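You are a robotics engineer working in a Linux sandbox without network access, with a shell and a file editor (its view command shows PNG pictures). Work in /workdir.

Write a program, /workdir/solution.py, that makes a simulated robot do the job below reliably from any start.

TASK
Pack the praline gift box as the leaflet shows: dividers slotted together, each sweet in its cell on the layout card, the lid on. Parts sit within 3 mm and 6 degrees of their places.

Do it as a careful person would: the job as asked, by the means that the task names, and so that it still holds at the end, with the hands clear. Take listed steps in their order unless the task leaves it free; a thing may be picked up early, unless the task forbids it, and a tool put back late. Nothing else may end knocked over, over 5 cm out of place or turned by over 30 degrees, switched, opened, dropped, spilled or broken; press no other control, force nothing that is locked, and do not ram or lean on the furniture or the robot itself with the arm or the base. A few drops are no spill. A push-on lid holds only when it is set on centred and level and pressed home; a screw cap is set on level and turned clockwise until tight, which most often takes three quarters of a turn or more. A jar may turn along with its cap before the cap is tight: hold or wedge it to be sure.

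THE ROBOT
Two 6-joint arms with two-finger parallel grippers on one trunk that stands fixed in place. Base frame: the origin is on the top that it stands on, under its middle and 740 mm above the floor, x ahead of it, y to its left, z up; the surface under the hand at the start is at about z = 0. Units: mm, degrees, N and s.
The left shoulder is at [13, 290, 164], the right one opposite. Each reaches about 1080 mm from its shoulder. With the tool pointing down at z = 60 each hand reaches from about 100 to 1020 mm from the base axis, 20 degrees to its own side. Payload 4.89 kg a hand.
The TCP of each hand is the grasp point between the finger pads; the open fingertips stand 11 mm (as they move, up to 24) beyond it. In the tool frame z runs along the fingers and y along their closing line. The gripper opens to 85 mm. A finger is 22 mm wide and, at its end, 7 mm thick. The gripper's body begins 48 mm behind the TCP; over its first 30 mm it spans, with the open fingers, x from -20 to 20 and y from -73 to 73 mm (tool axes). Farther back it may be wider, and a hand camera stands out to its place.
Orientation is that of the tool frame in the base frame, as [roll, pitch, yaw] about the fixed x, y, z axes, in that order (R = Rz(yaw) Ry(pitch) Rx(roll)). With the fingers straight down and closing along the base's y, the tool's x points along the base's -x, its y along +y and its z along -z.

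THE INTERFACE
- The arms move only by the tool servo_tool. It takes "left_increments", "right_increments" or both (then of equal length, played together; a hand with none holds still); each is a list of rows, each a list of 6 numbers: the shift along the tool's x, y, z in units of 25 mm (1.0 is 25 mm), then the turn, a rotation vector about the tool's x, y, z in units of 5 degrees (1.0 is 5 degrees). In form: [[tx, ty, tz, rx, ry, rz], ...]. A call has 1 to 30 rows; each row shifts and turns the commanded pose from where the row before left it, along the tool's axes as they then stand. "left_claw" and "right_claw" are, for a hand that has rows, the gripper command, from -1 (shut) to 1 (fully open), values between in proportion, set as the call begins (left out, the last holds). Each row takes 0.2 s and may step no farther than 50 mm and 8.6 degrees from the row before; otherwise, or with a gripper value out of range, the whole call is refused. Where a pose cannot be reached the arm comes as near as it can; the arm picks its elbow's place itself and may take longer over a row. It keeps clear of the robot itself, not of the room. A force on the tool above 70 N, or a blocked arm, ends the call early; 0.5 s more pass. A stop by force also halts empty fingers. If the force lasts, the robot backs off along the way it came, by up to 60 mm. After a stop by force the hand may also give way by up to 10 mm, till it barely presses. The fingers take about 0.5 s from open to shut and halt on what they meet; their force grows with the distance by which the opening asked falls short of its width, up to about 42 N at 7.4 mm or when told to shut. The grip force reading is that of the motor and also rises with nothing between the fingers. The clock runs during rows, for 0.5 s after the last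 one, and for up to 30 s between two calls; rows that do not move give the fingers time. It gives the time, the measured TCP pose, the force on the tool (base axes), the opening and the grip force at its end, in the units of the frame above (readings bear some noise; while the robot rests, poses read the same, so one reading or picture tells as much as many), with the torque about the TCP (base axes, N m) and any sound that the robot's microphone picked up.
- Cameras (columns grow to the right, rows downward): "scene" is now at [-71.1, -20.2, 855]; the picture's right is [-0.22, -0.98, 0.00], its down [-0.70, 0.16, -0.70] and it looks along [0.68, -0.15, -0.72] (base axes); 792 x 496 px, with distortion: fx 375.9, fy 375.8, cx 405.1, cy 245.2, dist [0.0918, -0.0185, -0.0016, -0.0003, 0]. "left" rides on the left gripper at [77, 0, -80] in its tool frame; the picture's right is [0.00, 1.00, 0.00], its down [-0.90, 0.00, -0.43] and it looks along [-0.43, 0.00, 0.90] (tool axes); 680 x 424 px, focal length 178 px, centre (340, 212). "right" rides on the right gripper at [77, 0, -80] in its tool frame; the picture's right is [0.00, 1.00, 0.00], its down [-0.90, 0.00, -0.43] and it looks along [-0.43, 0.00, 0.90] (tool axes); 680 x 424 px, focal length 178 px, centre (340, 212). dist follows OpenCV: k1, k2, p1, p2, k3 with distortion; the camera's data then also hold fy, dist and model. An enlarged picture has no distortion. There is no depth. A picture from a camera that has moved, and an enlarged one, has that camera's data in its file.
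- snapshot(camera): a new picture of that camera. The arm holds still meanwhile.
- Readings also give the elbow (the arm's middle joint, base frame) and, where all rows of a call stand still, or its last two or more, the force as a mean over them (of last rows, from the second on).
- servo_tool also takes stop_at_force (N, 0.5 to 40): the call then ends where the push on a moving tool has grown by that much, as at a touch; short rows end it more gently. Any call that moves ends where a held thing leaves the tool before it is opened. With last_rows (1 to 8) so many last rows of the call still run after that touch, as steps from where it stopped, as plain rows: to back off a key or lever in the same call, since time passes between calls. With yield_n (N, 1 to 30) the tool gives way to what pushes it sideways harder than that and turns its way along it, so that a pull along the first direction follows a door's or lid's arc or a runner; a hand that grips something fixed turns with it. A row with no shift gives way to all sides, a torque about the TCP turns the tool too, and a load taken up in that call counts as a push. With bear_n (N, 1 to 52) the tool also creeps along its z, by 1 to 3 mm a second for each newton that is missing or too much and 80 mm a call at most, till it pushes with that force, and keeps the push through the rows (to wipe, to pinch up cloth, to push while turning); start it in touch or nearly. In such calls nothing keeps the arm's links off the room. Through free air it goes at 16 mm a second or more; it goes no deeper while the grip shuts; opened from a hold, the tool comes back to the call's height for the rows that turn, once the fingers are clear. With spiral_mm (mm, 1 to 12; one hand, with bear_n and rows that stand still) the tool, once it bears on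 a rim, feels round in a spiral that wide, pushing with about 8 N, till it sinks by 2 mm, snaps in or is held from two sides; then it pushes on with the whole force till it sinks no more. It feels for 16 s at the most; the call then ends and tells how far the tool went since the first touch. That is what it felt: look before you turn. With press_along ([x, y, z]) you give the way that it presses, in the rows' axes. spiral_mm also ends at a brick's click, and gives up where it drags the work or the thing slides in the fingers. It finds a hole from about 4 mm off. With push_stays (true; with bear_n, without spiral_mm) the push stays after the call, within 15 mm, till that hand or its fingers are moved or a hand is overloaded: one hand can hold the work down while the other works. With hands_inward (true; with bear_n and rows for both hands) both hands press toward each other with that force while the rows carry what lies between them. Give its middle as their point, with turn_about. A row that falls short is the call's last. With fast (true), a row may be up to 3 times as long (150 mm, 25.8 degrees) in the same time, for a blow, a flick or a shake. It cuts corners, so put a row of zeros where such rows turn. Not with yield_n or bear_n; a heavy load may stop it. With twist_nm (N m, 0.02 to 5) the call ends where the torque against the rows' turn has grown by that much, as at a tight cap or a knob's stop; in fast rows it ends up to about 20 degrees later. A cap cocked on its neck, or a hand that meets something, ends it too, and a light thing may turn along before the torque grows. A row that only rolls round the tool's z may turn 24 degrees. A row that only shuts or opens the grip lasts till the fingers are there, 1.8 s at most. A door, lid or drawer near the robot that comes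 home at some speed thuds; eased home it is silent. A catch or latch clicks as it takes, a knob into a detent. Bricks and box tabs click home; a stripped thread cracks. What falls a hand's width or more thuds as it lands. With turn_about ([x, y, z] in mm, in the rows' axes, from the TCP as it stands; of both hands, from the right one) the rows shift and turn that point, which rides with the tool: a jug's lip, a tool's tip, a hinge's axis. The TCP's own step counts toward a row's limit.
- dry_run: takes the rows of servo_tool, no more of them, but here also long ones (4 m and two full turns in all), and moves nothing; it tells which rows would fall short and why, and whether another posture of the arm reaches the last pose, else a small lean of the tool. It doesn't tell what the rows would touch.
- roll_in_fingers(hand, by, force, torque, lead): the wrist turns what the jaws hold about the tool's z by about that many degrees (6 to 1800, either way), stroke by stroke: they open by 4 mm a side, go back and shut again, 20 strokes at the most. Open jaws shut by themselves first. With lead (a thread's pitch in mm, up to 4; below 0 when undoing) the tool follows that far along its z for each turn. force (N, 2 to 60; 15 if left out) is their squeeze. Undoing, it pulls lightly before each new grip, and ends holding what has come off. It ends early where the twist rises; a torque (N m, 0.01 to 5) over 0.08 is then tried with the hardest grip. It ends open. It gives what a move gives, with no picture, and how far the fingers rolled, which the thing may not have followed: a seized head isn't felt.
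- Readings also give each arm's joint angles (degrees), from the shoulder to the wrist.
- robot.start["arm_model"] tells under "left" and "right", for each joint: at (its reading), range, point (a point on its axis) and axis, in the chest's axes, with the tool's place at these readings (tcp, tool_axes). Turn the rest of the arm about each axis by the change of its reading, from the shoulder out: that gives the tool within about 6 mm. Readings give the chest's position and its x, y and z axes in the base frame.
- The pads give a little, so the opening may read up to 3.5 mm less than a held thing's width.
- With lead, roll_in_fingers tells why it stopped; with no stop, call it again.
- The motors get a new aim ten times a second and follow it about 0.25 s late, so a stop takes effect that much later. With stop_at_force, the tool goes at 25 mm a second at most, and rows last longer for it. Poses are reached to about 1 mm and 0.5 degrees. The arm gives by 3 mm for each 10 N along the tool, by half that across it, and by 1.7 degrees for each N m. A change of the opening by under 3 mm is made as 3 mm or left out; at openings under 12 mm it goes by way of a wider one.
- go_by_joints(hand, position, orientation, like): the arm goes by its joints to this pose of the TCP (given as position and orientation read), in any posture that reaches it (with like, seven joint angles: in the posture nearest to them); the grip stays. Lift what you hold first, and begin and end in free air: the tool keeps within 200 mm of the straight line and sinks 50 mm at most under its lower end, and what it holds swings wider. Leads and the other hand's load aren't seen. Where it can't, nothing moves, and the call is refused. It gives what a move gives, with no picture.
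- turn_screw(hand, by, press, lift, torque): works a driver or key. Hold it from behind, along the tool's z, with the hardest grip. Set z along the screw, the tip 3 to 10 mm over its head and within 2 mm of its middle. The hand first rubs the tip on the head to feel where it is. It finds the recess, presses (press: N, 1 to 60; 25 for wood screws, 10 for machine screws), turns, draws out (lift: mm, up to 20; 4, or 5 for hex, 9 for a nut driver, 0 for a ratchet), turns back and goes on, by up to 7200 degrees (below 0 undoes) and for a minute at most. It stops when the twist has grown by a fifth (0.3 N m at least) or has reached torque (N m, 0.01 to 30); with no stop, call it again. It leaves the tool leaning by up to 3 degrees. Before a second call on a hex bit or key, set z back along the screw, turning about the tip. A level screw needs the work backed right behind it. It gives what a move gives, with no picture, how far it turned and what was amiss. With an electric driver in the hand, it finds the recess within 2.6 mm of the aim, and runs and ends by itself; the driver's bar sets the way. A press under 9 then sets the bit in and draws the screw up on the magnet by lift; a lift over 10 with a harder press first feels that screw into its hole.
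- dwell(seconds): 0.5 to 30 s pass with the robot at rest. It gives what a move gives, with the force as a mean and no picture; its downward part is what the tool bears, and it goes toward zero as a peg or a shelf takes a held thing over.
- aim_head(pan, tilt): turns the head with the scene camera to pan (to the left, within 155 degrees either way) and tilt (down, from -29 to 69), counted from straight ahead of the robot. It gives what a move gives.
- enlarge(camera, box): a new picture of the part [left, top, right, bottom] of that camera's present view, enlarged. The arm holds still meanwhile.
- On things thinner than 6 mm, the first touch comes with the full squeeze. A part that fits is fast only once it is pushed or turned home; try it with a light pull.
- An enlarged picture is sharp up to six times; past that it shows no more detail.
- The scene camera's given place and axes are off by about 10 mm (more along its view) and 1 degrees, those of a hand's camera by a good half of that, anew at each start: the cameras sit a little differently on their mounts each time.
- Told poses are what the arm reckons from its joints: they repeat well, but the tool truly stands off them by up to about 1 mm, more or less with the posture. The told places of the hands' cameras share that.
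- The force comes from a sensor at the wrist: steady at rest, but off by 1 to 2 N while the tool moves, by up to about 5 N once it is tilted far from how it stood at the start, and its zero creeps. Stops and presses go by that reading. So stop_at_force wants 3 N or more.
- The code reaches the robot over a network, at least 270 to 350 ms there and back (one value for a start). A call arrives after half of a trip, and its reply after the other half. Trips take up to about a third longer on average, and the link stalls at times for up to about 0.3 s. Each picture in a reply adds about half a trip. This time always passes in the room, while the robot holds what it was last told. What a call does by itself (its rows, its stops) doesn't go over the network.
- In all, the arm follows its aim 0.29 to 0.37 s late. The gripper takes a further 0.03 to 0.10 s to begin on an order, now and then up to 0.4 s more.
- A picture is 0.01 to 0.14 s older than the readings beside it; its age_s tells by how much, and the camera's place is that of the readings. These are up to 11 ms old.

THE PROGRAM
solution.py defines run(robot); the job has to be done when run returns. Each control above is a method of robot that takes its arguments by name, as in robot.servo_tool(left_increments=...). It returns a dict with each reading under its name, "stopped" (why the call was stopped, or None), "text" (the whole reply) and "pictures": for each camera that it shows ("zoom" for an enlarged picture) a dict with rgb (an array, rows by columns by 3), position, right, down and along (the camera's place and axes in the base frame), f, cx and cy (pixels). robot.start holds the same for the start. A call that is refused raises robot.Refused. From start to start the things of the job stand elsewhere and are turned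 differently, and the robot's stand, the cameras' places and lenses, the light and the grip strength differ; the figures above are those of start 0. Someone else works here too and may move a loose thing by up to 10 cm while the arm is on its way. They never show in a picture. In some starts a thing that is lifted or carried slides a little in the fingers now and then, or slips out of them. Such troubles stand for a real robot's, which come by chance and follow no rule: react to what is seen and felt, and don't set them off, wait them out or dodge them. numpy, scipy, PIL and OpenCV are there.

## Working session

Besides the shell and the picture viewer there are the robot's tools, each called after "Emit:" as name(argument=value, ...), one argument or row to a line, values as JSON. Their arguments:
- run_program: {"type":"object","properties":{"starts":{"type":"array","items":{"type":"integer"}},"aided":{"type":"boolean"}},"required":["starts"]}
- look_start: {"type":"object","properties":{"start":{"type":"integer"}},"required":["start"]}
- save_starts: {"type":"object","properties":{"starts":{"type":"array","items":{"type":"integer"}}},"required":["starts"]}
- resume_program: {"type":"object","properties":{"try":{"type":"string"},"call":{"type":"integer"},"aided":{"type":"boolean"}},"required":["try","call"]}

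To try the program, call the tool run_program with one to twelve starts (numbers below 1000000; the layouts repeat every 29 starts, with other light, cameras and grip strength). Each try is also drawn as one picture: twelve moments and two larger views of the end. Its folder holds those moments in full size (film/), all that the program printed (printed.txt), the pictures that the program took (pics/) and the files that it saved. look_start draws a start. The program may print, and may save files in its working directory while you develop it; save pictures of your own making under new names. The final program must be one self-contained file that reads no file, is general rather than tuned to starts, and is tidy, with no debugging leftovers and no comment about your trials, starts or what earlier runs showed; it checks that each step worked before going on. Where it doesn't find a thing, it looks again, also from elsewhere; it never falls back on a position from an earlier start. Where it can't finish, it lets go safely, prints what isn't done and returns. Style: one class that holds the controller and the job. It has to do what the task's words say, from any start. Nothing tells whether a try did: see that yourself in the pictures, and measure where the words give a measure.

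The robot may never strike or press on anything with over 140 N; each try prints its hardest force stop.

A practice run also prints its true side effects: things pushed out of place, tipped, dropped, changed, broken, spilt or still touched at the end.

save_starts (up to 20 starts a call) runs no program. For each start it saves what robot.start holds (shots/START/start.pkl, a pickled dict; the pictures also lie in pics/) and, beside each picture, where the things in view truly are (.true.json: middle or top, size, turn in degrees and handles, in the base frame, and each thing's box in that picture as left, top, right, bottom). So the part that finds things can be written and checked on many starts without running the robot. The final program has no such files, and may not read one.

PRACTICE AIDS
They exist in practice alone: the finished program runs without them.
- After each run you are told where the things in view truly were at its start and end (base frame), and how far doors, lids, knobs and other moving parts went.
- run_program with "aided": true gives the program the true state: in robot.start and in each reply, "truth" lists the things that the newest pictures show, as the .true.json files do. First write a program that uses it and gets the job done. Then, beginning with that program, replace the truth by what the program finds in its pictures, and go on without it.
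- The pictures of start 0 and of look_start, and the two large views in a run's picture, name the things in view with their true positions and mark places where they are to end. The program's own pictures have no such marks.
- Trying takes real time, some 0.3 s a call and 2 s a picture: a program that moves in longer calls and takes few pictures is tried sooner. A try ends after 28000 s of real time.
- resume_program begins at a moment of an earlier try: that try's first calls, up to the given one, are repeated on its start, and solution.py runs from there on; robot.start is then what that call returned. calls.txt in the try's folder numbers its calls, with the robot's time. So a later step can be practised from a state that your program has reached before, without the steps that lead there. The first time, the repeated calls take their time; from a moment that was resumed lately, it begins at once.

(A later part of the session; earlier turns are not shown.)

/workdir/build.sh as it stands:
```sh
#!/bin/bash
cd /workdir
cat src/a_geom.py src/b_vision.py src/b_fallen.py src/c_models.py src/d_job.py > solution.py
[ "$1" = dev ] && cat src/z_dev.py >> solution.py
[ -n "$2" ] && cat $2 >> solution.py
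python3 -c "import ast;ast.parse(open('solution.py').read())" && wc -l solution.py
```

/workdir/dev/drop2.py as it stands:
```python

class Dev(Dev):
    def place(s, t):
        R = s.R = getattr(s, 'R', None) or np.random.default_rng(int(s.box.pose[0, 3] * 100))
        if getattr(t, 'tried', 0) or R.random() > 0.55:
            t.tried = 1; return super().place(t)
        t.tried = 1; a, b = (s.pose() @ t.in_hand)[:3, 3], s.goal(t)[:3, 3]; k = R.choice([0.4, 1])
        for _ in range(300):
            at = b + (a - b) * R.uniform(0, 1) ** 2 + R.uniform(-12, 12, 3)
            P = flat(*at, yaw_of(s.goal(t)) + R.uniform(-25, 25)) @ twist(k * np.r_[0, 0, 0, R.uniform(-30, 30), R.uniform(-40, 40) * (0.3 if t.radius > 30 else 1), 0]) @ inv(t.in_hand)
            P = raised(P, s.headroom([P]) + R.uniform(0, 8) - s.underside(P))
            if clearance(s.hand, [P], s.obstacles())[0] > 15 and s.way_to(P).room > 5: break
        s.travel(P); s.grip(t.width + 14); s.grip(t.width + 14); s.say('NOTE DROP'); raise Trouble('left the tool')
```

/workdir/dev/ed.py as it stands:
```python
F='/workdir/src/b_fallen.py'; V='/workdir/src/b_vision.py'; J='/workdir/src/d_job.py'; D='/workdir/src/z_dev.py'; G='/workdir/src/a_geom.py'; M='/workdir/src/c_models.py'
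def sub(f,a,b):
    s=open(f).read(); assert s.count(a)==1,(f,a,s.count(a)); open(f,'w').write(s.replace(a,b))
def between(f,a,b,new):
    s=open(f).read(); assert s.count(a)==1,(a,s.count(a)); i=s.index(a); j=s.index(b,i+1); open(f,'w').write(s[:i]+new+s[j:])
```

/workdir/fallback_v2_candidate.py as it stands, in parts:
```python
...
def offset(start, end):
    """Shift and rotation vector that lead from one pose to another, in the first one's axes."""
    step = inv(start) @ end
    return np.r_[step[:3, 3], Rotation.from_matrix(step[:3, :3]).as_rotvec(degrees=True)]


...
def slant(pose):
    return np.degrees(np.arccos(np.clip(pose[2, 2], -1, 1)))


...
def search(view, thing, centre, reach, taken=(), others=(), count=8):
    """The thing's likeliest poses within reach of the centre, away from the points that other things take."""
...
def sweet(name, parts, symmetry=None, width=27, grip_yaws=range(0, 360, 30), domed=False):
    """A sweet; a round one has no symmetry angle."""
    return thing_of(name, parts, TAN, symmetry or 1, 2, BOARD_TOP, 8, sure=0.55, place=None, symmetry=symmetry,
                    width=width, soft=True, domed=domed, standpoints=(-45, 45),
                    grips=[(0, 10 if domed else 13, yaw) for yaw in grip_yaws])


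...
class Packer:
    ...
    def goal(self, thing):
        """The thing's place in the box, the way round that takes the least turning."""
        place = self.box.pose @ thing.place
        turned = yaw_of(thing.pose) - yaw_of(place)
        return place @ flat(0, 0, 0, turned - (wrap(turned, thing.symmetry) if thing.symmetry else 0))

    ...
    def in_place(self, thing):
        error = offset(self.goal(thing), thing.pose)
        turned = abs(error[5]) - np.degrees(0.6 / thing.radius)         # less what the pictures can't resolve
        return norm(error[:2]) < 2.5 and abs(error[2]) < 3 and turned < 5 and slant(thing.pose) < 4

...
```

```bash
cd /workdir; for d in runs/054_start1{11,30,41,45,52}; do echo $d; awk '/===== blueberry/{f=1} /===== marz/{f=0} f' $d/trace.txt | grep -v "measure box" | cut -c1-135; done; grep -n "^DRUM\|^DOME" src/c_models.py
```

```text
runs/054_start111
[295 #111] ===== blueberry praline
[299 #113]   recog blueberry praline 0.95+0.87 err [-1.2 -1.2  0.7  0.5]
[299 #113] measure blueberry praline 2 True 0.85 moved [ 0.  -0.  -0.1 -1.1] err [-1.2 -1.2  0.5 -0.6] slant 0.0
[301 #114] measure blueberry praline 1 True 0.96 moved [-0.1  0.2  0.   0.6] err [-1.4 -1.3  0.5 -0. ] 
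[304 #114] lower 19.1 -> 19.2 [-1.1, -0.5, 0.6]
[305 #114] gap 22.8 -> 24.7 6.8
[308 #115] inhand 24.7 7.6 0.64 slid [-0.   1.4  0.  -0.   0.   0. ] err [-1.5 -0.1  1.3  0.1]
[310 #116] inhand 24.7 7.7 0.65 slid [-0.   0.3  0.   0.  -0.   0. ] err [-1.5  0.6  1.4  0.1]
[310 #116] set_down off [ 0.8 -0.5 28.8 -0.3 -0.1  0. ]
[311 #116] lower 20.8 -> 20.9 [-0.6, -0.6, 0.8]
[317 #118] measure blueberry praline 2 True 0.76 moved [ 0.1 -1.1  0.6 -5.1] err [-0.9 -1.3  1.2 -1.9] slant 0.0
[317 #118] IN PLACE blueberry praline True [ 0.1 -1.1  0.6 -5.1]
runs/054_start130
[262 #99] ===== blueberry praline
[266 #101]   recog blueberry praline 0.93+0.77 err [ 0.1 -0.8  1.1  1. ]
[266 #101] measure blueberry praline 2 True 0.83 moved [-0.1 -0.1 -0.5 -0.5] err [-0.  -0.8  0.6  0.5] slant 0.0
[268 #102] measure blueberry praline 1 True 0.97 moved [ 0.4 -0.   0.  -0.4] err [-0.  -1.2  0.6  0.1] 
[271 #102] lower 18.9 -> 17.9 [0.5, -0.3, 1.6]
[272 #102] gap 22.8 -> 25.6 6.1
[275 #103] inhand 25.6 5.5 0.84 slid [-0.  -0.1  0.   0.   0.  -0. ] err [-0.3 -0.5  1.2 -0.8] TILT 1
[275 #103] set_down off [-0.3 -0.1 30.1 -0.5  0.3  0.3]
[276 #103] lower 22.8 -> 23.0 [0.2, -0.3, 1.5]
[282 #105] measure blueberry praline 2 True 0.84 moved [-0.9 -0.   0.9  0.7] err [-0.2  0.2  2.  -2.4] slant 0.0
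[282 #105] IN PLACE blueberry praline True [-0.9 -0.   0.9  0.7]
runs/054_start141
[292 #108] ===== blueberry praline
[296 #110]   recog blueberry praline 0.90+0.89 err [1.  0.3 0.6 1.1]
[296 #110] measure blueberry praline 2 True 0.88 moved [ 0.   0.   0.1 -0.5] err [1.  0.3 0.6 0.7] slant 0.0
[298 #111] measure blueberry praline 1 True 0.96 moved [-0.1 -0.   0.  -0.2] err [1.  0.4 0.6 0.5] 
[300 #111] lower 19.4 -> 19.6 [-0.4, 0.1, 0.3]
[301 #111] gap 22.8 -> 25.2 7.0
[304 #112] inhand 25.2 6.8 0.74 slid [-0.   0.3  0.   0.  -0.  -0. ] err [ 1.7  0.   1.3 -0. ]
[304 #112] set_down off [-0.1 -0.3 29.7 -0.1  0.5  0.2]
[305 #112] lower 21.8 -> 22.3 [-0.1, 0.1, 0.1]
[311 #114] measure blueberry praline 2 True 0.88 moved [-0.3 -0.3  0.7 -0.7] err [ 0.9 -0.5  1.2  2.1] slant 0.0
[311 #114] IN PLACE blueberry praline True [-0.3 -0.3  0.7 -0.7]
runs/054_start145
[280 #110] ===== blueberry praline
[284 #112]   recog blueberry praline 0.92+0.76 err [ 0.5 -0.2 -0.3  0.4]
[284 #112] measure blueberry praline 2 True 0.80 moved [0.1 0.1 0.3 0.1] err [ 0.6 -0.2 -0.   0.5] slant 0.0
[286 #113] measure blueberry praline 1 True 0.96 moved [-0.2 -0.2  0.  -0.3] err [ 0.4 -0.2 -0.   0.3] 
[288 #113] lower 18.7 -> 18.2 [-0.4, 0.0, 0.8]
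[289 #113] gap 22.8 -> 25.6 7.7
[292 #114] inhand 25.6 7.3 0.85 slid [ 0.  -0.7  0.   0.   0.  -0. ] err [-0.3  0.1  0.4  0.6] TILT 1
[292 #114] set_down off [-0.6 -0.  27.7  0.3  0.4 -0.3]
[293 #114] lower 20.2 -> 20.8 [-0.1, 0.2, 0.6]
[299 #116] measure blueberry praline 2 True 0.95 moved [-0.1  0.4  0.9 -1.1] err [0.1 0.3 0.6 1.8] slant 0.0
[299 #116] IN PLACE blueberry praline True [-0.1  0.4  0.9 -1.1]
runs/054_start152
[293 #110] ===== blueberry praline
[297 #112]   recog blueberry praline 0.93+0.84 err [-0.5  0.1 -1.  -0.8]
[297 #112] measure blueberry praline 2 True 0.78 moved [ 0.2  0.  -0.1 -0.5] err [-0.3 -0.1 -1.  -1.4] slant 0.0
[299 #113] measure blueberry praline 1 True 0.96 moved [ 0.2 -0.1  0.   1.2] err [-0.3 -0.3 -1.  -0.2] 
[302 #113] lower 19.3 -> 19.7 [-1.0, 0.4, -0.2]
[303 #113] gap 22.8 -> 25.7 7.6
[306 #114] inhand 25.7 7.4 0.74 slid [ 0.   0.2  0.  -0.  -0.   0. ] err [ 0.3 -0.4 -0.7  0.1]
[306 #114] set_down off [ 0.3  0.  29.3  0.2  0.1  0.1]
[307 #114] lower 21.0 -> 21.6 [-1.0, 0.4, 1.2]
[313 #116] measure blueberry praline 2 True 0.87 moved [ 0.8 -0.5  1.1  2.7] err [-0.4 -0.2  0.1 -0.3] slant 0.0
[313 #116] IN PLACE blueberry praline True [ 0.8 -0.5  1.1  2.7]
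22:DOME = [(11.3, 0), (13, 2), (13.5, 9), (13.5, 13), (12.8, 17), (11, 21), (8, 23.6), (3, 25)]
23:DRUM = [(12.2, 0), (13.5, 1.4), (13.5, 22.6), (12.2, 24)]
```

```bash
cd /workdir/dev; cat > e1.py <<'E'
from ed import *
between(J,'    def in_place(self, thing):','    # ------------------------------------------------------------ setting up','''    def in_place(self, thing):
        """Whether the thing is in its place, as far as pictures resolve the turn and the height of a small sweet."""
        error = offset(self.goal(thing), thing.pose)
        turned, high = abs(error[5]) - np.degrees(0.6 / thing.radius), abs(error[2]) - 1.5 * thing.soft
        return norm(error[:2]) < 2.5 and high < 3 and turned < 5 and slant(thing.pose) < 4

''')
E
python3 e1.py; cd ..; ./build.sh dev dev/drop2.py; python3 - <<'E'
import re,glob,numpy as np
out=[]
for f in sorted(glob.glob('/workdir/runs/0[45][0-9]_*/trace.txt')):
    T=open(f).read().split('\n')
    for a,b in zip(T,T[1:]):
        if 'IN PLACE blueberry' in b and 'measure blueberry' in a and 'err' in a:
            e=float(re.search(r'err \[(.*?)\]',a)[1].split()[3]); y=float(re.search(r'(?:True|False) \[(.*?)\]',b)[1].split()[3]); out.append(round(y-e,1))
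print(np.sort(out))
E
```

```text
1978 solution.py
[-3.6 -3.6 -3.4 -3.3 -3.2 -3.2 -3.2 -3.2 -3.1 -3.1 -2.9 -2.9 -2.8 -2.8
 -2.8 -2.8 -2.7 -2.7 -2.7 -2.7 -2.6 -2.6 -2.  -2.   1.7  1.7  1.8  1.8
  1.9  1.9  1.9  2.   2.   2.   2.2  2.2  2.2  2.2  2.4  2.4  2.4  2.5
  2.5  2.5  2.8  2.8  2.9  2.9  3.   3.1  3.1  3.1  3.1  3.1  3.5  3.5
  3.7  3.8  3.8  3.8  3.8  3.8  3.8  3.9  3.9  3.9  3.9]
```

Emit:
run_program(
  starts=[170,171,172,177,179,180],
  aided=true,
)

```text
start 170: the program ran to its end; ended at 1332 s after 581 calls; force stops 1, the hardest at 70 N; side effects: none; picture: runs/055_start170/film.png
truly, at the start (base frame, mm): gift box middle [763.0, 387.0, 11.0], turned 138.0 degrees; long divider middle [879.0, 221.0, 15.0], turned 135.0 degrees; short divider middle [941.0, 283.0, 15.0], turned 135.0 degrees; long divider middle [848.0, 190.0, 15.0], turned 135.0 degrees; short divider middle [910.0, 252.0, 15.0], turned 135.0 degrees; dark praline middle [550.0, 522.0, 16.0], turned 125.0 degrees; white praline middle [604.0, 513.0, 15.0], turned 129.0 degrees; raspberry praline middle [494.0, 546.0, 16.0], turned 135.0 degrees; pistachio praline middle [521.0, 590.0, 15.0], turned 144.0 degrees; foiled praline middle [569.0, 468.0, 16.0], turned 132.0 degrees; blueberry praline middle [588.0, 568.0, 15.0], turned 129.0 degrees; marzipan bar middle [624.0, 597.0, 15.0], turned 143.0 degrees; ribboned lid middle [1077.0, 197.0, 26.0], turned 119.0 degrees; layout card middle [800.0, -17.0, 89.0], turned 169.0 degrees; praline leaflet middle [419.0, 373.0, 133.0], turned 135.0 degrees
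truly, at the end (base frame, mm): gift box middle [763.0, 387.0, 11.0], turned 138.0 degrees; long divider middle [752.0, 373.0, 16.0], turned 138.0 degrees; short divider middle [874.0, 304.0, 13.0], turned 58.0 degrees; long divider middle [780.0, 405.0, 16.0], turned 139.0 degrees; short divider middle [911.0, 251.0, 15.0], turned 135.0 degrees; dark praline middle [550.0, 522.0, 16.0], turned 125.0 degrees; white praline middle [604.0, 513.0, 15.0], turned 129.0 degrees; raspberry praline middle [494.0, 546.0, 16.0], turned 135.0 degrees; pistachio praline middle [521.0, 590.0, 15.0], turned 144.0 degrees; foiled praline middle [569.0, 468.0, 16.0], turned 132.0 degrees; blueberry praline middle [588.0, 568.0, 15.0], turned 129.0 degrees; marzipan bar middle [624.0, 597.0, 15.0], turned 143.0 degrees; ribboned lid middle [1077.0, 197.0, 26.0], turned 119.0 degrees; layout card middle [800.0, -17.0, 89.0], turned 169.0 degrees; stamp body middle [530.0, -601.0, 37.0], turned -45.0 degrees
Trying again: left the tool.
Trying again: left the tool.
Trying again: the arm fell short.
Trying again: could not turn the short divider up.
Trying again: could not turn the short divider up.
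Trying again: could not turn the short divider up.
Trying again: could not turn the short divider up.
Trying again: could not turn the short divider up.
Trying again: the fingers missed the short divider.
Trying again: could not turn the short divider up.
Trying again: could not turn the short divider up.
Trying again: the fingers missed the short divider.
Gave up: the short divider would not go into its place. Not packed: short divider, short divider, dark praline, white praline, raspberry praline, pistachio praline, foiled praline, blueberry praline, marzipan bar, lid.
calls 581 pics 211 cpu 291 wall 1967

start 171: the simulator could not run this start; take another

start 172: the program ran to its end; ended at 1400 s after 617 calls; force stops 0; side effects: none; picture: runs/055_start172/film.png
truly, at the start (base frame, mm): gift box middle [740.0, 373.0, 11.0], turned 132.0 degrees; long divider middle [879.0, 221.0, 15.0], turned 135.0 degrees; short divider middle [941.0, 283.0, 15.0], turned 135.0 degrees; long divider middle [848.0, 190.0, 15.0], turned 135.0 degrees; short divider middle [910.0, 252.0, 15.0], turned 135.0 degrees; dark praline middle [544.0, 507.0, 16.0], turned 138.0 degrees; white praline middle [604.0, 514.0, 15.0], turned 130.0 degrees; raspberry praline middle [504.0, 557.0, 16.0], turned 139.0 degrees; pistachio praline middle [543.0, 589.0, 15.0], turned 106.0 degrees; foiled praline middle [576.0, 467.0, 16.0], turned 140.0 degrees; blueberry praline middle [577.0, 546.0, 15.0], turned 131.0 degrees; marzipan bar middle [619.0, 610.0, 15.0], turned 132.0 degrees; ribboned lid middle [1007.0, 52.0, 26.0], turned 172.0 degrees; praline leaflet middle [469.0, 347.0, 133.0], turned 137.0 degrees; layout card middle [781.0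, -34.0, 89.0], turned 125.0 degrees
truly, at the end (base frame, mm): gift box middle [729.0, 427.0, 11.0], turned 142.0 degrees; long divider middle [718.0, 413.0, 16.0], turned 142.0 degrees; short divider middle [737.0, 404.0, 16.0], turned -128.0 degrees; long divider middle [744.0, 446.0, 16.0], turned 142.0 degrees; short divider middle [741.0, 401.0, 27.0], turned -130.0 degrees; dark praline middle [544.0, 507.0, 16.0], turned 138.0 degrees; white praline middle [604.0, 514.0, 15.0], turned 130.0 degrees; raspberry praline middle [504.0, 557.0, 16.0], turned 139.0 degrees; pistachio praline middle [543.0, 589.0, 15.0], turned 106.0 degrees; foiled praline middle [576.0, 467.0, 16.0], turned 140.0 degrees; blueberry praline middle [577.0, 546.0, 15.0], turned 131.0 degrees; marzipan bar middle [619.0, 610.0, 15.0], turned 132.0 degrees; ribboned lid middle [1007.0, 52.0, 26.0], turned 172.0 degrees; praline leaflet middle [469.0, 347.0, 133.0], turned 137.0 degrees; stamp body middle [530.0, -601.0, 37.0], turned -45.0 degrees; layout card middle [781.0, -34.0, 89.0], turned 125.0 degrees
Trying again: left the tool.
Trying again: left the tool.
Trying again: could not turn the short divider up.
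Trying again: the fingers missed the short divider.
Trying again: the fingers missed the short divider.
Trying again: the fingers missed the short divider.
Trying again: could not turn the short divider up.
Trying again: could not turn the short divider up.
Trying again: could not turn the short divider up.
Trying again: the fingers missed the short divider.
Trying again: the fingers missed the short divider.
Trying again: the fingers missed the short divider.
Trying again: could not turn the short divider up.
Trying again: could not turn the short divider up.
Trying again: could not turn the short divider up.
Gave up: the short divider would not go into its place. Not packed: short divider, dark praline, white praline, raspberry praline, pistachio praline, foiled praline, blueberry praline, marzipan bar, lid.
calls 617 pics 217 cpu 287 wall 2130

start 177: the program did not end by itself; ended at 704 s after 334 calls; force stops 0; side effects: none; picture: runs/055_start177/film.png
truly, at the start (base frame, mm): gift box middle [363.0, 52.0, 11.0], turned -88.0 degrees; long divider middle [372.0, 265.0, 15.0], turned -90.0 degrees; short divider middle [284.0, 265.0, 15.0], turned -90.0 degrees; long divider middle [416.0, 265.0, 15.0], turned -90.0 degrees; short divider middle [328.0, 265.0, 15.0], turned -90.0 degrees; dark praline middle [415.0, -176.0, 16.0], turned -90.0 degrees; white praline middle [363.0, -139.0, 15.0], turned -88.0 degrees; raspberry praline middle [413.0, -230.0, 16.0], turned -99.0 degrees; pistachio praline middle [360.0, -242.0, 15.0], turned -65.0 degrees; foiled praline middle [410.0, -110.0, 16.0], turned -89.0 degrees; blueberry praline middle [365.0, -186.0, 15.0], turned -100.0 degrees; marzipan bar middle [300.0,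 -167.0, 15.0], turned -93.0 degrees; ribboned lid middle [299.0, 455.0, 26.0], turned -115.0 degrees; layout card middle [520.0, 438.0, 89.0], turned -98.0 degrees; praline leaflet middle [605.0, -25.0, 133.0], turned -95.0 degrees
truly, at the end (base frame, mm): gift box middle [363.0, 52.0, 11.0], turned -88.0 degrees; long divider middle [372.0, 265.0, 15.0], turned -90.0 degrees; short divider middle [284.0, 265.0, 15.0], turned -90.0 degrees; long divider middle [409.0, 197.0, 13.0], turned -104.0 degrees; short divider middle [328.0, 265.0, 15.0], turned -90.0 degrees; dark praline middle [415.0, -176.0, 16.0], turned -90.0 degrees; white praline middle [363.0, -139.0, 15.0], turned -88.0 degrees; raspberry praline middle [413.0, -230.0, 16.0], turned -99.0 degrees; pistachio praline middle [360.0, -242.0, 15.0], turned -65.0 degrees; foiled praline middle [410.0, -110.0, 16.0], turned -89.0 degrees; blueberry praline middle [365.0, -186.0, 15.0], turned -100.0 degrees; marzipan bar middle [300.0, -167.0, 15.0], turned -93.0 degrees; ribboned lid middle [299.0, 455.0, 26.0], turned -115.0 degrees; praline leaflet middle [605.0, -25.0, 133.0], turned -95.0 degrees; layout card middle [520.0, 438.0, 89.0], turned -98.0 degrees
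Trying again: left the tool.
Trying again: could not turn the long divider up.
Trying again: could not turn the long divider up.
Trying again: the fingers missed the long divider.
Trying again: could not turn the long divider up.
Trying again: could not turn the long divider up.
Trying again: could not turn the long divider up.
Trying again: could not turn the long divider up.
Trying again: could not turn the long divider up.

start 179: the program ran to its end; ended at 1200 s after 526 calls; force stops 0; side effects: none; picture: runs/055_start179/film.png
truly, at the start (base frame, mm): gift box middle [357.0, 86.0, 11.0], turned -84.0 degrees; long divider middle [372.0, 315.0, 15.0], turned -90.0 degrees; short divider middle [284.0, 315.0, 15.0], turned -90.0 degrees; long divider middle [416.0, 315.0, 15.0], turned -90.0 degrees; short divider middle [328.0, 315.0, 15.0], turned -90.0 degrees; dark praline middle [418.0, -130.0, 16.0], turned -99.0 degrees; white praline middle [354.0, -82.0, 15.0], turned -76.0 degrees; raspberry praline middle [417.0, -191.0, 16.0], turned -94.0 degrees; pistachio praline middle [325.0, -188.0, 15.0], turned -87.0 degrees; foiled praline middle [419.0, -81.0, 16.0], turned -98.0 degrees; blueberry praline middle [322.0, -128.0, 15.0], turned -92.0 degrees; marzipan bar middle [277.0, -149.0, 15.0], turned -90.0 degrees; ribboned lid middle [282.0, 506.0, 26.0], turned -76.0 degrees; praline leaflet middle [615.0, 17.0, 133.0], turned -90.0 degrees; layout card middle [605.0, 427.0, 89.0], turned -106.0 degrees
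truly, at the end (base frame, mm): gift box middle [357.0, 86.0, 11.0], turned -84.0 degrees; long divider middle [375.0, 87.0, 16.0], turned -84.0 degrees; short divider middle [284.0, 315.0, 15.0], turned -90.0 degrees; long divider middle [319.0, 176.0, 3.0], turned -3.0 degrees; short divider middle [328.0, 315.0, 15.0], turned -90.0 degrees; dark praline middle [418.0, -130.0, 16.0], turned -99.0 degrees; white praline middle [354.0, -82.0, 15.0], turned -76.0 degrees; raspberry praline middle [417.0, -191.0, 16.0], turned -94.0 degrees; pistachio praline middle [325.0, -188.0, 15.0], turned -87.0 degrees; foiled praline middle [419.0, -81.0, 16.0], turned -98.0 degrees; blueberry praline middle [322.0, -128.0, 15.0], turned -92.0 degrees; marzipan bar middle [277.0, -149.0, 15.0], turned -90.0 degrees; ribboned lid middle [282.0, 506.0, 26.0], turned -76.0 degrees; praline leaflet middle [615.0, 17.0, 133.0], turned -90.0 degrees; layout card middle [605.0, 427.0, 89.0], turned -106.0 degrees
Trying again: left the tool.
Trying again: left the tool.
Trying again: the arm fell short.
Trying again: could not turn the long divider up.
Trying again: the fingers missed the long divider.
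Trying again: the fingers missed the long divider.
Trying again: the fingers missed the long divider.
Trying again: the fingers missed the long divider.
Trying again: the fingers missed the long divider.
Trying again: the fingers missed the long divider.
Trying again: could not turn the long divider up.
Trying again: the fingers missed the long divider.
Trying again: the fingers missed the long divider.
Trying again: the fingers missed the long divider.
Trying again: the fingers missed the long divider.
Trying again: the fingers missed the long divider.
Trying again: the fingers missed the long divider.
Gave up: the long divider would not go into its place. Not packed: long divider, short divider, short divider, dark praline, white praline, raspberry praline, pistachio praline, foiled praline, blueberry praline, marzipan bar, lid.
calls 526 pics 193 cpu 274 wall 1774

start 180: the program ran to its end; ended at 2767 s after 1237 calls; force stops 0; side effects: none; picture: runs/055_start180/film.png
truly, at the start (base frame, mm): gift box middle [732.0, 390.0, 11.0], turned 135.0 degrees; long divider middle [879.0, 221.0, 15.0], turned 135.0 degrees; short divider middle [941.0, 283.0, 15.0], turned 135.0 degrees; long divider middle [848.0, 190.0, 15.0], turned 135.0 degrees; short divider middle [910.0, 252.0, 15.0], turned 135.0 degrees; dark praline middle [534.0, 505.0, 16.0], turned 135.0 degrees; white praline middle [605.0, 509.0, 15.0], turned 134.0 degrees; raspberry praline middle [492.0, 547.0, 16.0], turned 141.0 degrees; pistachio praline middle [535.0, 569.0, 15.0], turned 138.0 degrees; foiled praline middle [575.0, 463.0, 16.0], turned 138.0 degrees; blueberry praline middle [580.0, 551.0, 15.0], turned 135.0 degrees; marzipan bar middle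 [614.0, 578.0, 15.0], turned 132.0 degrees; ribboned lid middle [1010.0, 85.0, 26.0], turned 162.0 degrees; praline leaflet middle [476.0, 327.0, 133.0], turned 129.0 degrees; layout card middle [782.0, 27.0, 89.0], turned 140.0 degrees
truly, at the end (base frame, mm): gift box middle [726.0, 387.0, 11.0], turned 134.0 degrees; long divider middle [714.0, 374.0, 16.0], turned -46.0 degrees; short divider middle [683.0, 384.0, 36.0], turned -153.0 degrees; long divider middle [710.0, 420.0, 35.0], turned 110.0 degrees; short divider middle [660.0, 448.0, 24.0], turned -163.0 degrees; dark praline middle [727.0, 330.0, 19.0], turned -172.0 degrees; white praline middle [702.0, 356.0, 18.0], turned 134.0 degrees; raspberry praline middle [669.0, 389.0, 19.0], turned 112.0 degrees; pistachio praline middle [757.0, 358.0, 18.0], turned 128.0 degrees; foiled praline middle [732.0, 381.0, 19.0], turned 140.0 degrees; blueberry praline middle [697.0, 419.0, 18.0], turned 49.0 degrees; marzipan bar middle [757.0, 417.0, 18.0], turned 134.0 degrees; ribboned lid middle [1010.0, 85.0, 26.0], turned 162.0 degrees; layout card middle [782.0, 27.0, 89.0], turned 140.0 degrees; stamp body middle [530.0, -601.0, 37.0], turned -45.0 degrees; praline leaflet middle [476.0, 326.0, 133.0], turned 129.0 degrees
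Trying again: left the tool.
Trying again: could not turn the long divider up.
Trying again: could not turn the long divider up.
Trying again: could not turn the long divider up.
Trying again: left the tool.
Trying again: the fingers met something over the long divider.
Trying again: the fingers met something over the long divider.
Trying again: the fingers missed the long divider.
Trying again: stopped in row 3 (left hand): the held thing left the tool; the commanded pose is now the measured one.
Trying again: left the tool.
Trying again: left the tool.
Trying again: left the tool.
Trying again: left the tool.
Trying again: left the tool.
Trying again: could not find the long divider.
Gave up: the long divider would not go into its place. Not packed: long divider, lid.
calls 1237 pics 441 cpu 524 wall 3719
```

```bash
cd /workdir; for s in 170 172 179 180; do echo == $s; grep -h -B1 -A1 "gap 19 ->" runs/055_start$s/trace.txt | grep -v "^--" | cut -d']' -f2- | sed 's/<run_path>.Trouble: //' | cut -c1-60 | paste - - - ; done; ls runs/055_start177; tail -5 runs/055_start177/calls.txt | cut -c1-200
```

```text
== 170
 lower 22.7 -> 23.3 [0.5, -0.2, -1.0]	 gap 19 -> 20.0 1.5	 gap 0 -> 2.0 25.1
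 lower 11.7 -> 11.0 [0.2, -0.5, -0.2]	 gap 19 -> 20.0 1.4	 gap 0 -> 0.0 25.3
 lower 8.5 -> 8.0 [0.3, -0.3, 1.3]	 gap 19 -> 19.6 1.0	 LET GO could not turn the short divider up
 lower 8.3 -> 7.4 [0.6, 0.0, 1.6]	 gap 19 -> 19.6 2.0	 LET GO could not turn the short divider up
 lower 8.3 -> 7.4 [0.4, 0.1, 2.2]	 gap 19 -> 19.6 1.1	 LET GO could not turn the short divider up
 lower 7.9 -> 6.8 [-0.5, 0.0, 2.6]	 gap 19 -> 19.6 1.8	 LET GO could not turn the short divider up
 lower 8.2 -> 7.5 [-0.2, 0.1, 1.8]	 gap 19 -> 19.6 1.6	 LET GO could not turn the short divider up
 lower 7.6 -> 7.0 [0.8, 0.3, 0.5]	 gap 19 -> 20.0 1.7	 gap 0 -> 0.0 25.0
 lower 8.9 -> 8.6 [0.2, 0.4, 0.6]	 gap 19 -> 20.0 1.4	 LET GO could not turn the short divider up
== 172
 lower 8.4 -> 7.8 [-0.5, 0.5, 1.0]	 gap 19 -> 19.6 1.6	 LET GO could not turn the short divider up
 lower 8.3 -> 7.9 [-0.6, -0.3, 0.1]	 gap 19 -> 19.2 6.1	 LET GO the fingers missed the short divider
 lower 9.2 -> 8.3 [-0.5, -0.3, 2.0]	 gap 19 -> 19.2 9.7	 LET GO the fingers missed the short divider
 lower 7.5 -> 6.9 [-0.6, -0.4, 0.0]	 gap 19 -> 19.2 9.7	 LET GO the fingers missed the short divider
 lower 7.7 -> 7.3 [-0.8, 0.2, 0.9]	 gap 19 -> 19.6 1.9	 LET GO could not turn the short divider up
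 lower 8.3 -> 7.8 [-0.7, 0.6, 1.6]	 gap 19 -> 19.6 0.7	 LET GO could not turn the short divider up
 lower 8.5 -> 8.1 [-0.4, 0.5, -0.4]	 gap 19 -> 19.6 6.3	 gap 0 -> 0.0 23.5
 lower 8.2 -> 7.5 [-0.5, 0.0, 1.8]	 gap 19 -> 19.6 2.3	 LET GO could not turn the short divider up
 lower 8.2 -> 7.3 [-0.5, -0.2, 0.5]	 gap 19 -> 19.6 1.0	 gap 0 -> 0.0 21.3
 lower 8.6 -> 7.9 [-0.7, 0.1, 2.2]	 gap 19 -> 19.2 5.4	 LET GO the fingers missed the short divider
 lower 8.2 -> 7.6 [-0.8, -0.1, 0.1]	 gap 19 -> 19.6 2.0	 LET GO could not turn the short divider up
 lower 8.8 -> 7.8 [-1.0, 0.3, 2.5]	 gap 19 -> 19.6 1.7	 LET GO could not turn the short divider up
 lower 7.7 -> 6.9 [-0.5, 0.2, 2.1]	 gap 19 -> 19.6 1.3	 LET GO could not turn the short divider up
== 179
 lower 25.0 -> 25.5 [-0.9, -0.5, 0.4]	 gap 19 -> 19.9 1.7	 SHORT [  0.  -9. -17.  13.   1.  -7.] [11.5, 30.9, 0.0, 149
 lower 7.9 -> 7.6 [-0.6, 0.0, 0.0]	 gap 19 -> 19.9 0.9	 LET GO could not turn the long divider up
 lower 8.2 -> 7.8 [-0.9, -0.1, 1.1]	 gap 19 -> 19.5 0.6	 LET GO the fingers missed the long divider
 lower 8.3 -> 8.1 [0.3, -0.9, 0.7]	 gap 19 -> 19.5 1.9	 LET GO the fingers missed the long divider
 lower 8.5 -> 8.2 [-0.1, -0.9, 1.7]	 gap 19 -> 19.5 0.4	 LET GO the fingers missed the long divider
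 lower 8.0 -> 7.2 [-1.4, 0.2, 1.9]	 gap 19 -> 19.5 0.4	 LET GO the fingers missed the long divider
 lower 8.4 -> 8.0 [0.7, -0.1, 0.5]	 gap 19 -> 19.5 1.2	 LET GO the fingers missed the long divider
 lower 8.7 -> 8.7 [0.7, -1.7, 1.2]	 gap 19 -> 19.5 0.7	 LET GO the fingers missed the long divider
 lower 8.1 -> 7.2 [0.9, -0.7, 0.2]	 gap 19 -> 19.9 0.7	 LET GO could not turn the long divider up
 lower 7.5 -> 6.4 [1.0, -0.4, 0.4]	 gap 19 -> 19.1 1.0	 LET GO the fingers missed the long divider
 lower 8.2 -> 7.9 [0.2, -0.3, 0.7]	 gap 19 -> 19.1 1.7	 LET GO the fingers missed the long divider
 lower 8.1 -> 7.7 [-0.4, -0.3, -0.5]	 gap 19 -> 19.5 0.3	 LET GO the fingers missed the long divider
 lower 8.8 -> 8.5 [0.4, -0.2, 0.2]	 gap 19 -> 19.5 1.5	 LET GO the fingers missed the long divider
 lower 8.2 -> 7.8 [-0.4, 0.0, 0.5]	 gap 19 -> 19.5 1.5	 LET GO the fingers missed the long divider
== 180
 lower 21.2 -> 20.8 [1.0, 0.8, 0.1]	 gap 19 -> 20.0 1.3	 LET GO could not turn the long divider up
 lower 21.8 -> 21.4 [0.3, 0.4, 1.2]	 gap 19 -> 19.6 1.1	 LET GO could not turn the long divider up
 lower 22.0 -> 22.2 [0.1, 0.5, 0.8]	 gap 19 -> 20.0 0.7	 LET GO could not turn the long divider up
 lower 21.6 -> 22.3 [0.6, 0.3, 0.0]	 gap 19 -> 20.0 0.9	 gap 0 -> 2.0 14.0
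 lower 15.2 -> 14.6 [-1.2, 0.5, 1.4]	 gap 19 -> 20.0 1.0	 gap 0 -> 0.0 16.4
 lower 14.4 -> 13.7 [-1.0, 0.0, 1.5]	 gap 19 -> 20.0 0.5	 gap 0 -> 0.0 16.3
 lower 9.0 -> 8.5 [-0.6, 0.7, 3.7]	 gap 19 -> 20.0 2.1	 gap 0 -> 0.0 16.4
 lower 15.9 -> 15.5 [0.3, 0.5, 0.0]	 gap 19 -> 20.0 1.4	 gap 0 -> 2.0 13.4
calls.txt
film
film.png
pics
printed.txt
solution.py
330 691.6 s servo_tool
331 692.0 s enlarge
332 699.2 s servo_tool
333 703.2 s servo_tool
334 703.5 s enlarge
```

```bash
cd /workdir; head -3 runs/055_start179/calls.txt | cut -c1-400; grep -n -B4 -A12 "could not turn" runs/055_start179/trace.txt | head -40 | cut -c1-220
```

```text
1 1.9 s servo_tool
2 3.7 s servo_tool
3 5.2 s servo_tool
97-[174 #75] NOTE found [-107.  -27.    1.] slant 90 (true 90 off 1.7)
98-[174 #75] NOTE edges
99-[178 #76] lower 7.9 -> 7.6 [-0.6, 0.0, 0.0]
100-[180 #76] gap 19 -> 19.9 0.9
101:[181 #76] LET GO <run_path>.Trouble: could not turn the long divider up
102-[191 #80] anyhow 4 120 1.06 [319. 190.   4.]
103-[199 #84] anyhow 4 12 1.06 [319. 190.   3.]
104-[199 #84] NOTE found [-107.  -27.    1.] slant 90 (true 90 off 1.0)
105-[199 #84] NOTE edges
106-[204 #85] lower 8.2 -> 7.8 [-0.9, -0.1, 1.1]
107-[206 #85] gap 19 -> 19.5 0.6
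108-[206 #85] LET GO <run_path>.Trouble: the fingers missed the long divider
109-[216 #89] anyhow 4 120 0.97 [318. 189.   4.]
110-[225 #93] anyhow 4 12 1.11 [319. 189.   4.]
111-[225 #93] NOTE found [-106.  -27.    1.] slant 90 (true 90 off 1.0)
112-[225 #93] NOTE edges
113-[232 #94] lower 8.3 -> 8.1 [0.3, -0.9, 0.7]
--
146-[355 #138] NOTE found [-102.  -28.    1.] slant 90 (true 90 off 1.2)
147-[355 #138] NOTE edges
148-[361 #139] lower 8.1 -> 7.2 [0.9, -0.7, 0.2]
149-[363 #139] gap 19 -> 19.9 0.7
150:[364 #139] LET GO <run_path>.Trouble: could not turn the long divider up
151-[374 #143] anyhow 4 120 0.98 [320. 184.   3.]
152-[382 #147] anyhow 4 12 1.05 [318. 184.   4.]
153-[382 #147] NOTE found [-102.  -28.    1.] slant 90 (true 90 off 1.3)
154-[382 #147] NOTE edges
155-[386 #148] lower 8.8 -> 8.5 [0.2, -0.2, 0.7]
156-[388 #148] STOP stopped in row 3 (left hand): the held thing left the tool; the commanded pose is now the measured one
157-[388 #148] LET GO <run_path>.Trouble: the fingers missed the long divider
158-[398 #152] anyhow 4 120 0.96 [318. 180.   4.]
159-[407 #156] anyhow 4 12 1.08 [318. 179.   4.]
160-[407 #156] NOTE found [-96. -29.   1.] slant 91 (true 90 off 1.1)
161-[407 #156] NOTE edges
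162-[415 #157] lower 7.5 -> 6.4 [1.0, -0.4, 0.4]
```

```bash
cd /workdir; cat runs/055_start177/printed.txt | tail -3; dmesg 2>/dev/null | tail -3; free -m | head -2; python3 dev/sum.py 055 | grep -v "^055_start177" | sed 's/the fingers missed the/missed/g; s/could not turn the/noturn/g' | cut -c1-2600
```

```text
Trying again: could not turn the long divider up.
Trying again: could not turn the long divider up.
Trying again: could not turn the long divider up.
               total        used        free      shared  buff/cache   available
Mem:            3984         318        3738          13         102        3666
055_start170   longD: DROP@98#51 found [-72. 17. 23.] slant 89 (true 90 off 0.8)@116#59 edges@116#59 1.5N rest [-181. 54. 26.] slant 0 lean 0@126#60 jam@128(26.9>11.8) found [-180. 54. 20.] slant 1 (true 0 off 0.9)@147#68 ok[0.1 0.6 0.2 0.] 
  short: DROP@183#76 found [-159. -32. 18.] slant 95 (true 95 off 1.1)@202#84 edges@202#84 drag [11. -34.]@204#85 jam@206(11>5.6) LETGO@208#85(the arm fell short) found [-188. -13. 21.] slant 92 (true 92 off 0.9)@226#93 edges@226#93 drag [-27. 24.]@228#94 jam@230(11>5.8) found [-177. -12. 21.] slant 92 (true 93 off 1.8)@248#102 edges@248#102 drag [9. -8.]@251#103 found [-183. -13. 21.] slant 92 (true 92 off 0.9)@272#111 edges@272#111 drag [-27. 24.]@274#112 jam@276(11>5.4) found [-158. -15. 21.] slant 93 (true 93 off 1.8)@294#120 edges@294#120 1.4N found [-142. -9. 11.] slant 91 (true 90 off 0.8)@323#129 edges@323#129 1.0N LETGO@333#130(noturn shortD up) found [-142. -9. 11.] slant 90 (true 90 off 1.0)@351#138 edges@351#138 2.0N LETGO@363#139(noturn shortD up) found [-142. -8. 11.] slant 91 (true 90 off 0.8)@381#147 edges@381#147 1.1N LETGO@388#148(noturn shortD up) found [-142. -8. 11.] slant 90 (true 90 off 1.0)@406#156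 edges@406#156 1.8N LETGO@419#157(noturn shortD up) found [-142. -9. 11.] slant 91 (true 90 off 0.8)@437#165 edges@437#165 1.6N LETGO@445#166(noturn shortD up) found [-142. -8. 11.] slant 90 (true 90 off 0.9)@463#174 edges@463#174 LETGO@470#175(missed shortD) found [-145. -10. 11.] slant 90 (true 90 off 1.7)@488#183 edges@488#183 LETGO@496#184(noturn shortD up) found [-146. -11. 11.] slant 90 (true 90 off 1.2)@514#192 edges@514#192 1.7N found [-146. -11. 11.] slant 90 (true 90 off 0.8)@548#201 edges@548#201 1.4N LETGO@555#202(noturn shortD up) found [-146. -10. 11.] slant 90 (true 90 off 1.7)@573#210 edges@573#210 STOP@579#211(stopped in row 1 (left hand): the force on the tool pas) LETGO@579#211(missed shortD)
/workdir/runs/055_start171 no trace
055_start172   longD: DROP@82#44 found [-204. -2. 20.] slant 1 (true 0 off 1.1)@100#52 ok[-0.3 -0.2 -0.6 -0.] 
  short: DROP@207#82 found [-29. 24. 25.] slant 90 (true 90 off 1.2)@225#90 edges@225#90 1.6N LETGO@237#91(noturn shortD up) found [-29. 24. 25.] slant 91 (true 90 off 1.5)@255#99 edges@255#99 6.1N LETGO@261#100(missed shortD) found [-30. 23. 25.] slant 90 (true 90 off 0.9)@279#108 edges@279#108 9.7N LETGO@287#109(missed shortD) found [-29. 22. 25.] slant 91 (true 90 off 1.3)@305#117 edges@305#117 9.7N LETGO@311#118(missed shortD) found [-27. 21. 25.] slant 90 (true 90 off 1.6)@330#126 edges@330#126 1.9N LETGO@341#127(noturn shortD up) found [-27. 21. 25.] slant 90 (true 90 off 1.6)@360#135 edges@360#135 0.7N LETGO@370#136(noturn shortD up) found [-27. 21. 25.] slant 89 (true 90 off 0.8)@389#144 edges@389#144 6.3N found [-26. 20. 25.] slant 90 (true 90 off 1.0)@422#153 edges@422#153 2.3N LETGO@430#154(noturn shortD up) found [-26. 21. 25.] slant 91 (true 90 off 0.9)@448#162 edges@448#162 1.0N found [-41. 13. 25.] slant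 90 (true 90 off 1.4)@478#171 edges@478#171 STOP@485#172(left) LETGO@485#172(missed shortD) found [-32. 12. 25.] slant 91 (true 90 off 1.1)@503#180 edges@503#180 LETGO@509#181(missed shortD) found [-24. 12. 25.] slant 90 (true 90 off 1.3)@528#189 edges@528#189 5.4N LETGO@535#190(missed shortD) found [-25. 12. 25.] slant 91 (true 90 off 1.2)@553#198 edges@553#198 2.0N LETGO@562#199(noturn shortD up) found [-25. 13. 25.] slant 91 (true 90 off 1.5)@581#207 edges@581#207 1.7N LETGO@589#208(noturn shortD up) found [-25. 12. 25.] slant 91 (true 90 off 1.1)@607#216 edges@607#216 1.3N LETGO@615#217(noturn shortD up)
/workdir/runs/055_start177 no trace
055_start179   longD: DROP@74#43 found [-132. 24. 17.] slant 7 (true 7 off 1.7)@93#51 ok[-0.6 0. -0.3 -0.] 
  longD: DROP@124#58 found [-72. 14. 19.] slant 69 (true 69 off 1.4)@143#66 edges@143#66 1.7N LETGO@152#67(the arm fell short) rest [-107. -27. 7.] slant 90 lean 0@152#67 found [-107. -27. 1.] slant 90 (true 90 off 1.7)@174#75 edges@174#75 0.9N LETGO@181#76(noturn longD up) found [-107. -27. 1.] slant 90 (true 90 off 1.0)@199#84 edges@199#84 0.6N LETGO@206#85(missed longD) found [-106. -27. 1.] slant 90 (true 90 off 1.0)@225#93 edges@225#93 1.9N LETGO@234#94(missed longD) found [-105. -28. 1.] slant 90 (true 90 off 1.1)@252#102 edges@252#102 0.4N LETGO@258#103(missed longD) found [-104. -28. 1.] slant 90 (true 90 off 0.9)@277#111 edges@277#111 0.4N LETGO@284#112(missed longD) found [-104. -28. 1.] slant 89 (true 90 off 1.3)@302#120 edges@302#120 1.2N LETGO@308#121(missed longD) found [-103. -28. 1.] slant 91 (true 90 off 1.2)@327#129 edges@327#129 0.7N LETGO@336#130(missed longD) found [-102. -28. 1.] slant 90 (true 90 off 1.2)@355#138 edges@355#138 0.7N LETGO@364#139(noturn longD up) found [-102. -28. 1.] slant 90 (true 90 off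 1.3)@382#147 edges@382#147 STOP@388#148(left) LETGO@388#148(missed longD) found [-96. -29. 1.] slant 91 (true 90 off 1.1)@407#156 edges@407#156 1.0N LETGO@417#157(missed longD) found [-96. -29. 1.] slant 90 (true 90 off 1.6)@436#165 edges@436#165 1.7N LETGO@445#166(missed longD) found [-95. -29. 1.] slant 90 (true 90 off 1.7)@464#174 edges@464#174 0.3N LETGO@472#175(missed longD) found [-95. -29. 1.] slant 90 (true 90 off 1.6)@490#183 edges@490#183 1.5N LETGO@496#184(missed longD) found [-94. -29. 1.] slant 91 (true 90 off 1.5)@515#192 edges@515#192 1.5N LETGO@524#193(missed longD)
055_start180   longD: DROP@79#43 found [-50. 17. 17.] slant 87 (true 88 off 1.8)@97#51 edges@97#51 1.3N LETGO@104#52(noturn longD up) found [-48. 17. 17.] slant 88 (true 88 off 1.3)@123#60 edges@123#60 1.1N LETGO@130#61(noturn longD up) found [-48. 17. 17.] slant 87 (true 88 off 1.2)@148#69 edges@148#69 0.7N LETGO@155#70(noturn longD up) found [-48. 17. 17.] slant 88 (true 88 off 1.3)@174#78 edges@174#78 0.9N rest [-99. 22. 16.] slant 0 lean 0@185#79 jam@187(16.8>11.4) found [-97. 20. 10.] slant 0 (true 0 off 1.3)@207#87 ok[0.2 -0. 0.6 -0.2] 
  longD: DROP@243#95 found [-37. -4. 15.] slant 91 (true 91 off 1.6)@261#103 edges@261#103 LETGO@265#104(the fingers met something over the longD) found [-37. -3. 15.] slant 91 (true 91 off 1.1)@284#112 edges@284#112 LETGO@288#113(the fingers met something over the longD) found [-37. -2. 15.] slant 92 (true 91 off 1.1)@306#121 edges@306#121 1.0N found [-38. -1. 15.] slant 91 (true 91 off 1.0)@336#130 edges@336#130 0.5N found [-77. -56. 4.] slant 73 (true 74 off 1.4)@365#139 edges@365#139 drag [13. -13.]@367#140 found [-78. -56. 3.] slant 75 (true 75 off 1.3)@388#148 edges@388#148 drag [-10. -35.]@390#149 found [-77. -55. 4.] slant 74 (true 75 off 1.3)@410#157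 edges@410#157 drag [-10. -35.]@412#158 jam@414(11>5.2) found [-78. -53. 4.] slant 74 (true 75 off 1.3)@432#166 edges@432#166 drag [9. -35.]@434#167 jam@436(11>5.7) found [-80. -52. 3.] slant 77 (true 77 off 1.2)@455#175 edges@455#175 LETGO@462#176(missed longD) found [-79. -52. 3.] slant 75 (true 76 off 1.4)@480#184 edges@480#184 drag [8. -29.]@482#185 jam@484(11>5.8) found [-82. -52. 1.] slant 90 (true 90 off 1.8)@502#193 edges@502#193 2.1N found [-117. -72. 7.] slant 94 (true 94 off 1.3)@535#202 edges@535#202 1.4N rest [-113. -38. 16.] slant 0 lean 0@546#203 jam@548(16.8>11.5) found [-114. -36. 10.] slant 0 (true 0 off 1.0)@567#211 STOP@582#213(left) found [-1. -25. 21.] slant 7 (true 7 off 1.6)@601#221 NOT#221[-2.2 -0.6 7.4 0.3] ok[-0. -0.1 0.3 -0.1] 
  short: DROP@629#228 found [-142. -41. 8.] slant 0 (true 0 off 1.0)@648#236 rescue lean 0 open 14 w 2.0 bite 0.09 worth 4@648#236 rest [-112. -43. 16.] slant 0 lean -0@658#237 jam@660(17.0>11.8) found [-113. -43. 10.] slant 0 (true 0 off 1.1)@679#245 ok[0. -0.3 0.4 -0.1] 
  dark: 7.2N DROP@739#260 found [107. 111. 13.] slant 91 (true 90 off 1.4)@755#267 rescue lean 50 open 39 w 27.0 bite 0.43 worth -0@755#267 6.5N rest [220. 71. 20.] slant 6 lean -35@763#268 found [222. 71. 14.] slant 0 (true 0 off 1.5)@783#276 6.9N ok[0. 0.6 0.3 0.] 
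  raspb: 6.2N DROP@843#291 found [259. 106. 12.] slant 145 (true 146 off 1.5)@857#297 rescue lean 35 open 39 w 27.0 bite 0.43 worth -118@857#297 8.4N rest [219. 56. 20.] slant 90 lean -20@863#298 found [218. 62. 15.] slant 93 (true 90 off 2.2)@881#305 rescue lean -35 open 39 w 27.0 bite 0.43 worth 14@881#305 6.5N rest [280. 73. 20.] slant 0 lean 58@888#306 jam@890(17.0>10.1) found [281. 72. 14.] slant 0 (true 0 off 1.1)@908#314 6.0N ok[-0.1 0.2 1.3 0.] 
  pista: 7.2N DROP@939#321 found [117. -32. 12.] slant 90 (true 90 off 1.6)@958#329 rescue lean -30 open 39 w 27.0 bite 0.42 worth 13@958#329 7.0N rest [281. 28. 19.] slant 0 lean 60@965#330 jam@968(17.7>12.6) found [282. 27. 13.] slant 0 (true 0 off 1.0)@987#338 7.9N ok[0.3 -0.1 0.1 0.] 
  blueb: 6.5N DROP@1035#351 found [36. 4. 17.] slant 90 (true 90 off 0.5)@1053#359 NOT#359[6.5 -6.5 13.4 -29.4] rescue lean -10 open 36 w 24.0 bite 0.23 worth -87@1053#359 6.3N rest [160. 25. 20.] slant 90 lean 44@1059#360 jam@1061(17.9>10.5) found [162. 26. 15.] slant 90 (true 90 off 1.7)@1079#368 rescue lean -30 open 39 w 27.0 bite 0.42 worth 15@1079#368 7.4N rest [175. 70. 20.] slant 0 lean 59@1085#369 jam@1087(17.5>10.7) found [175. 70. 15.] slant 0 (true 0 off 2.0)@1105#377 6.4N jam@1118(21.3>2.6) NOT#387[11.4 -4.3 0.1 5.3] 9.2N ok[-1. 1.6 0.6 3.3] 
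  lid: ok[0.2 0.4 0.1 -0.] LETGO@1235#441(could not find the longD) 
```

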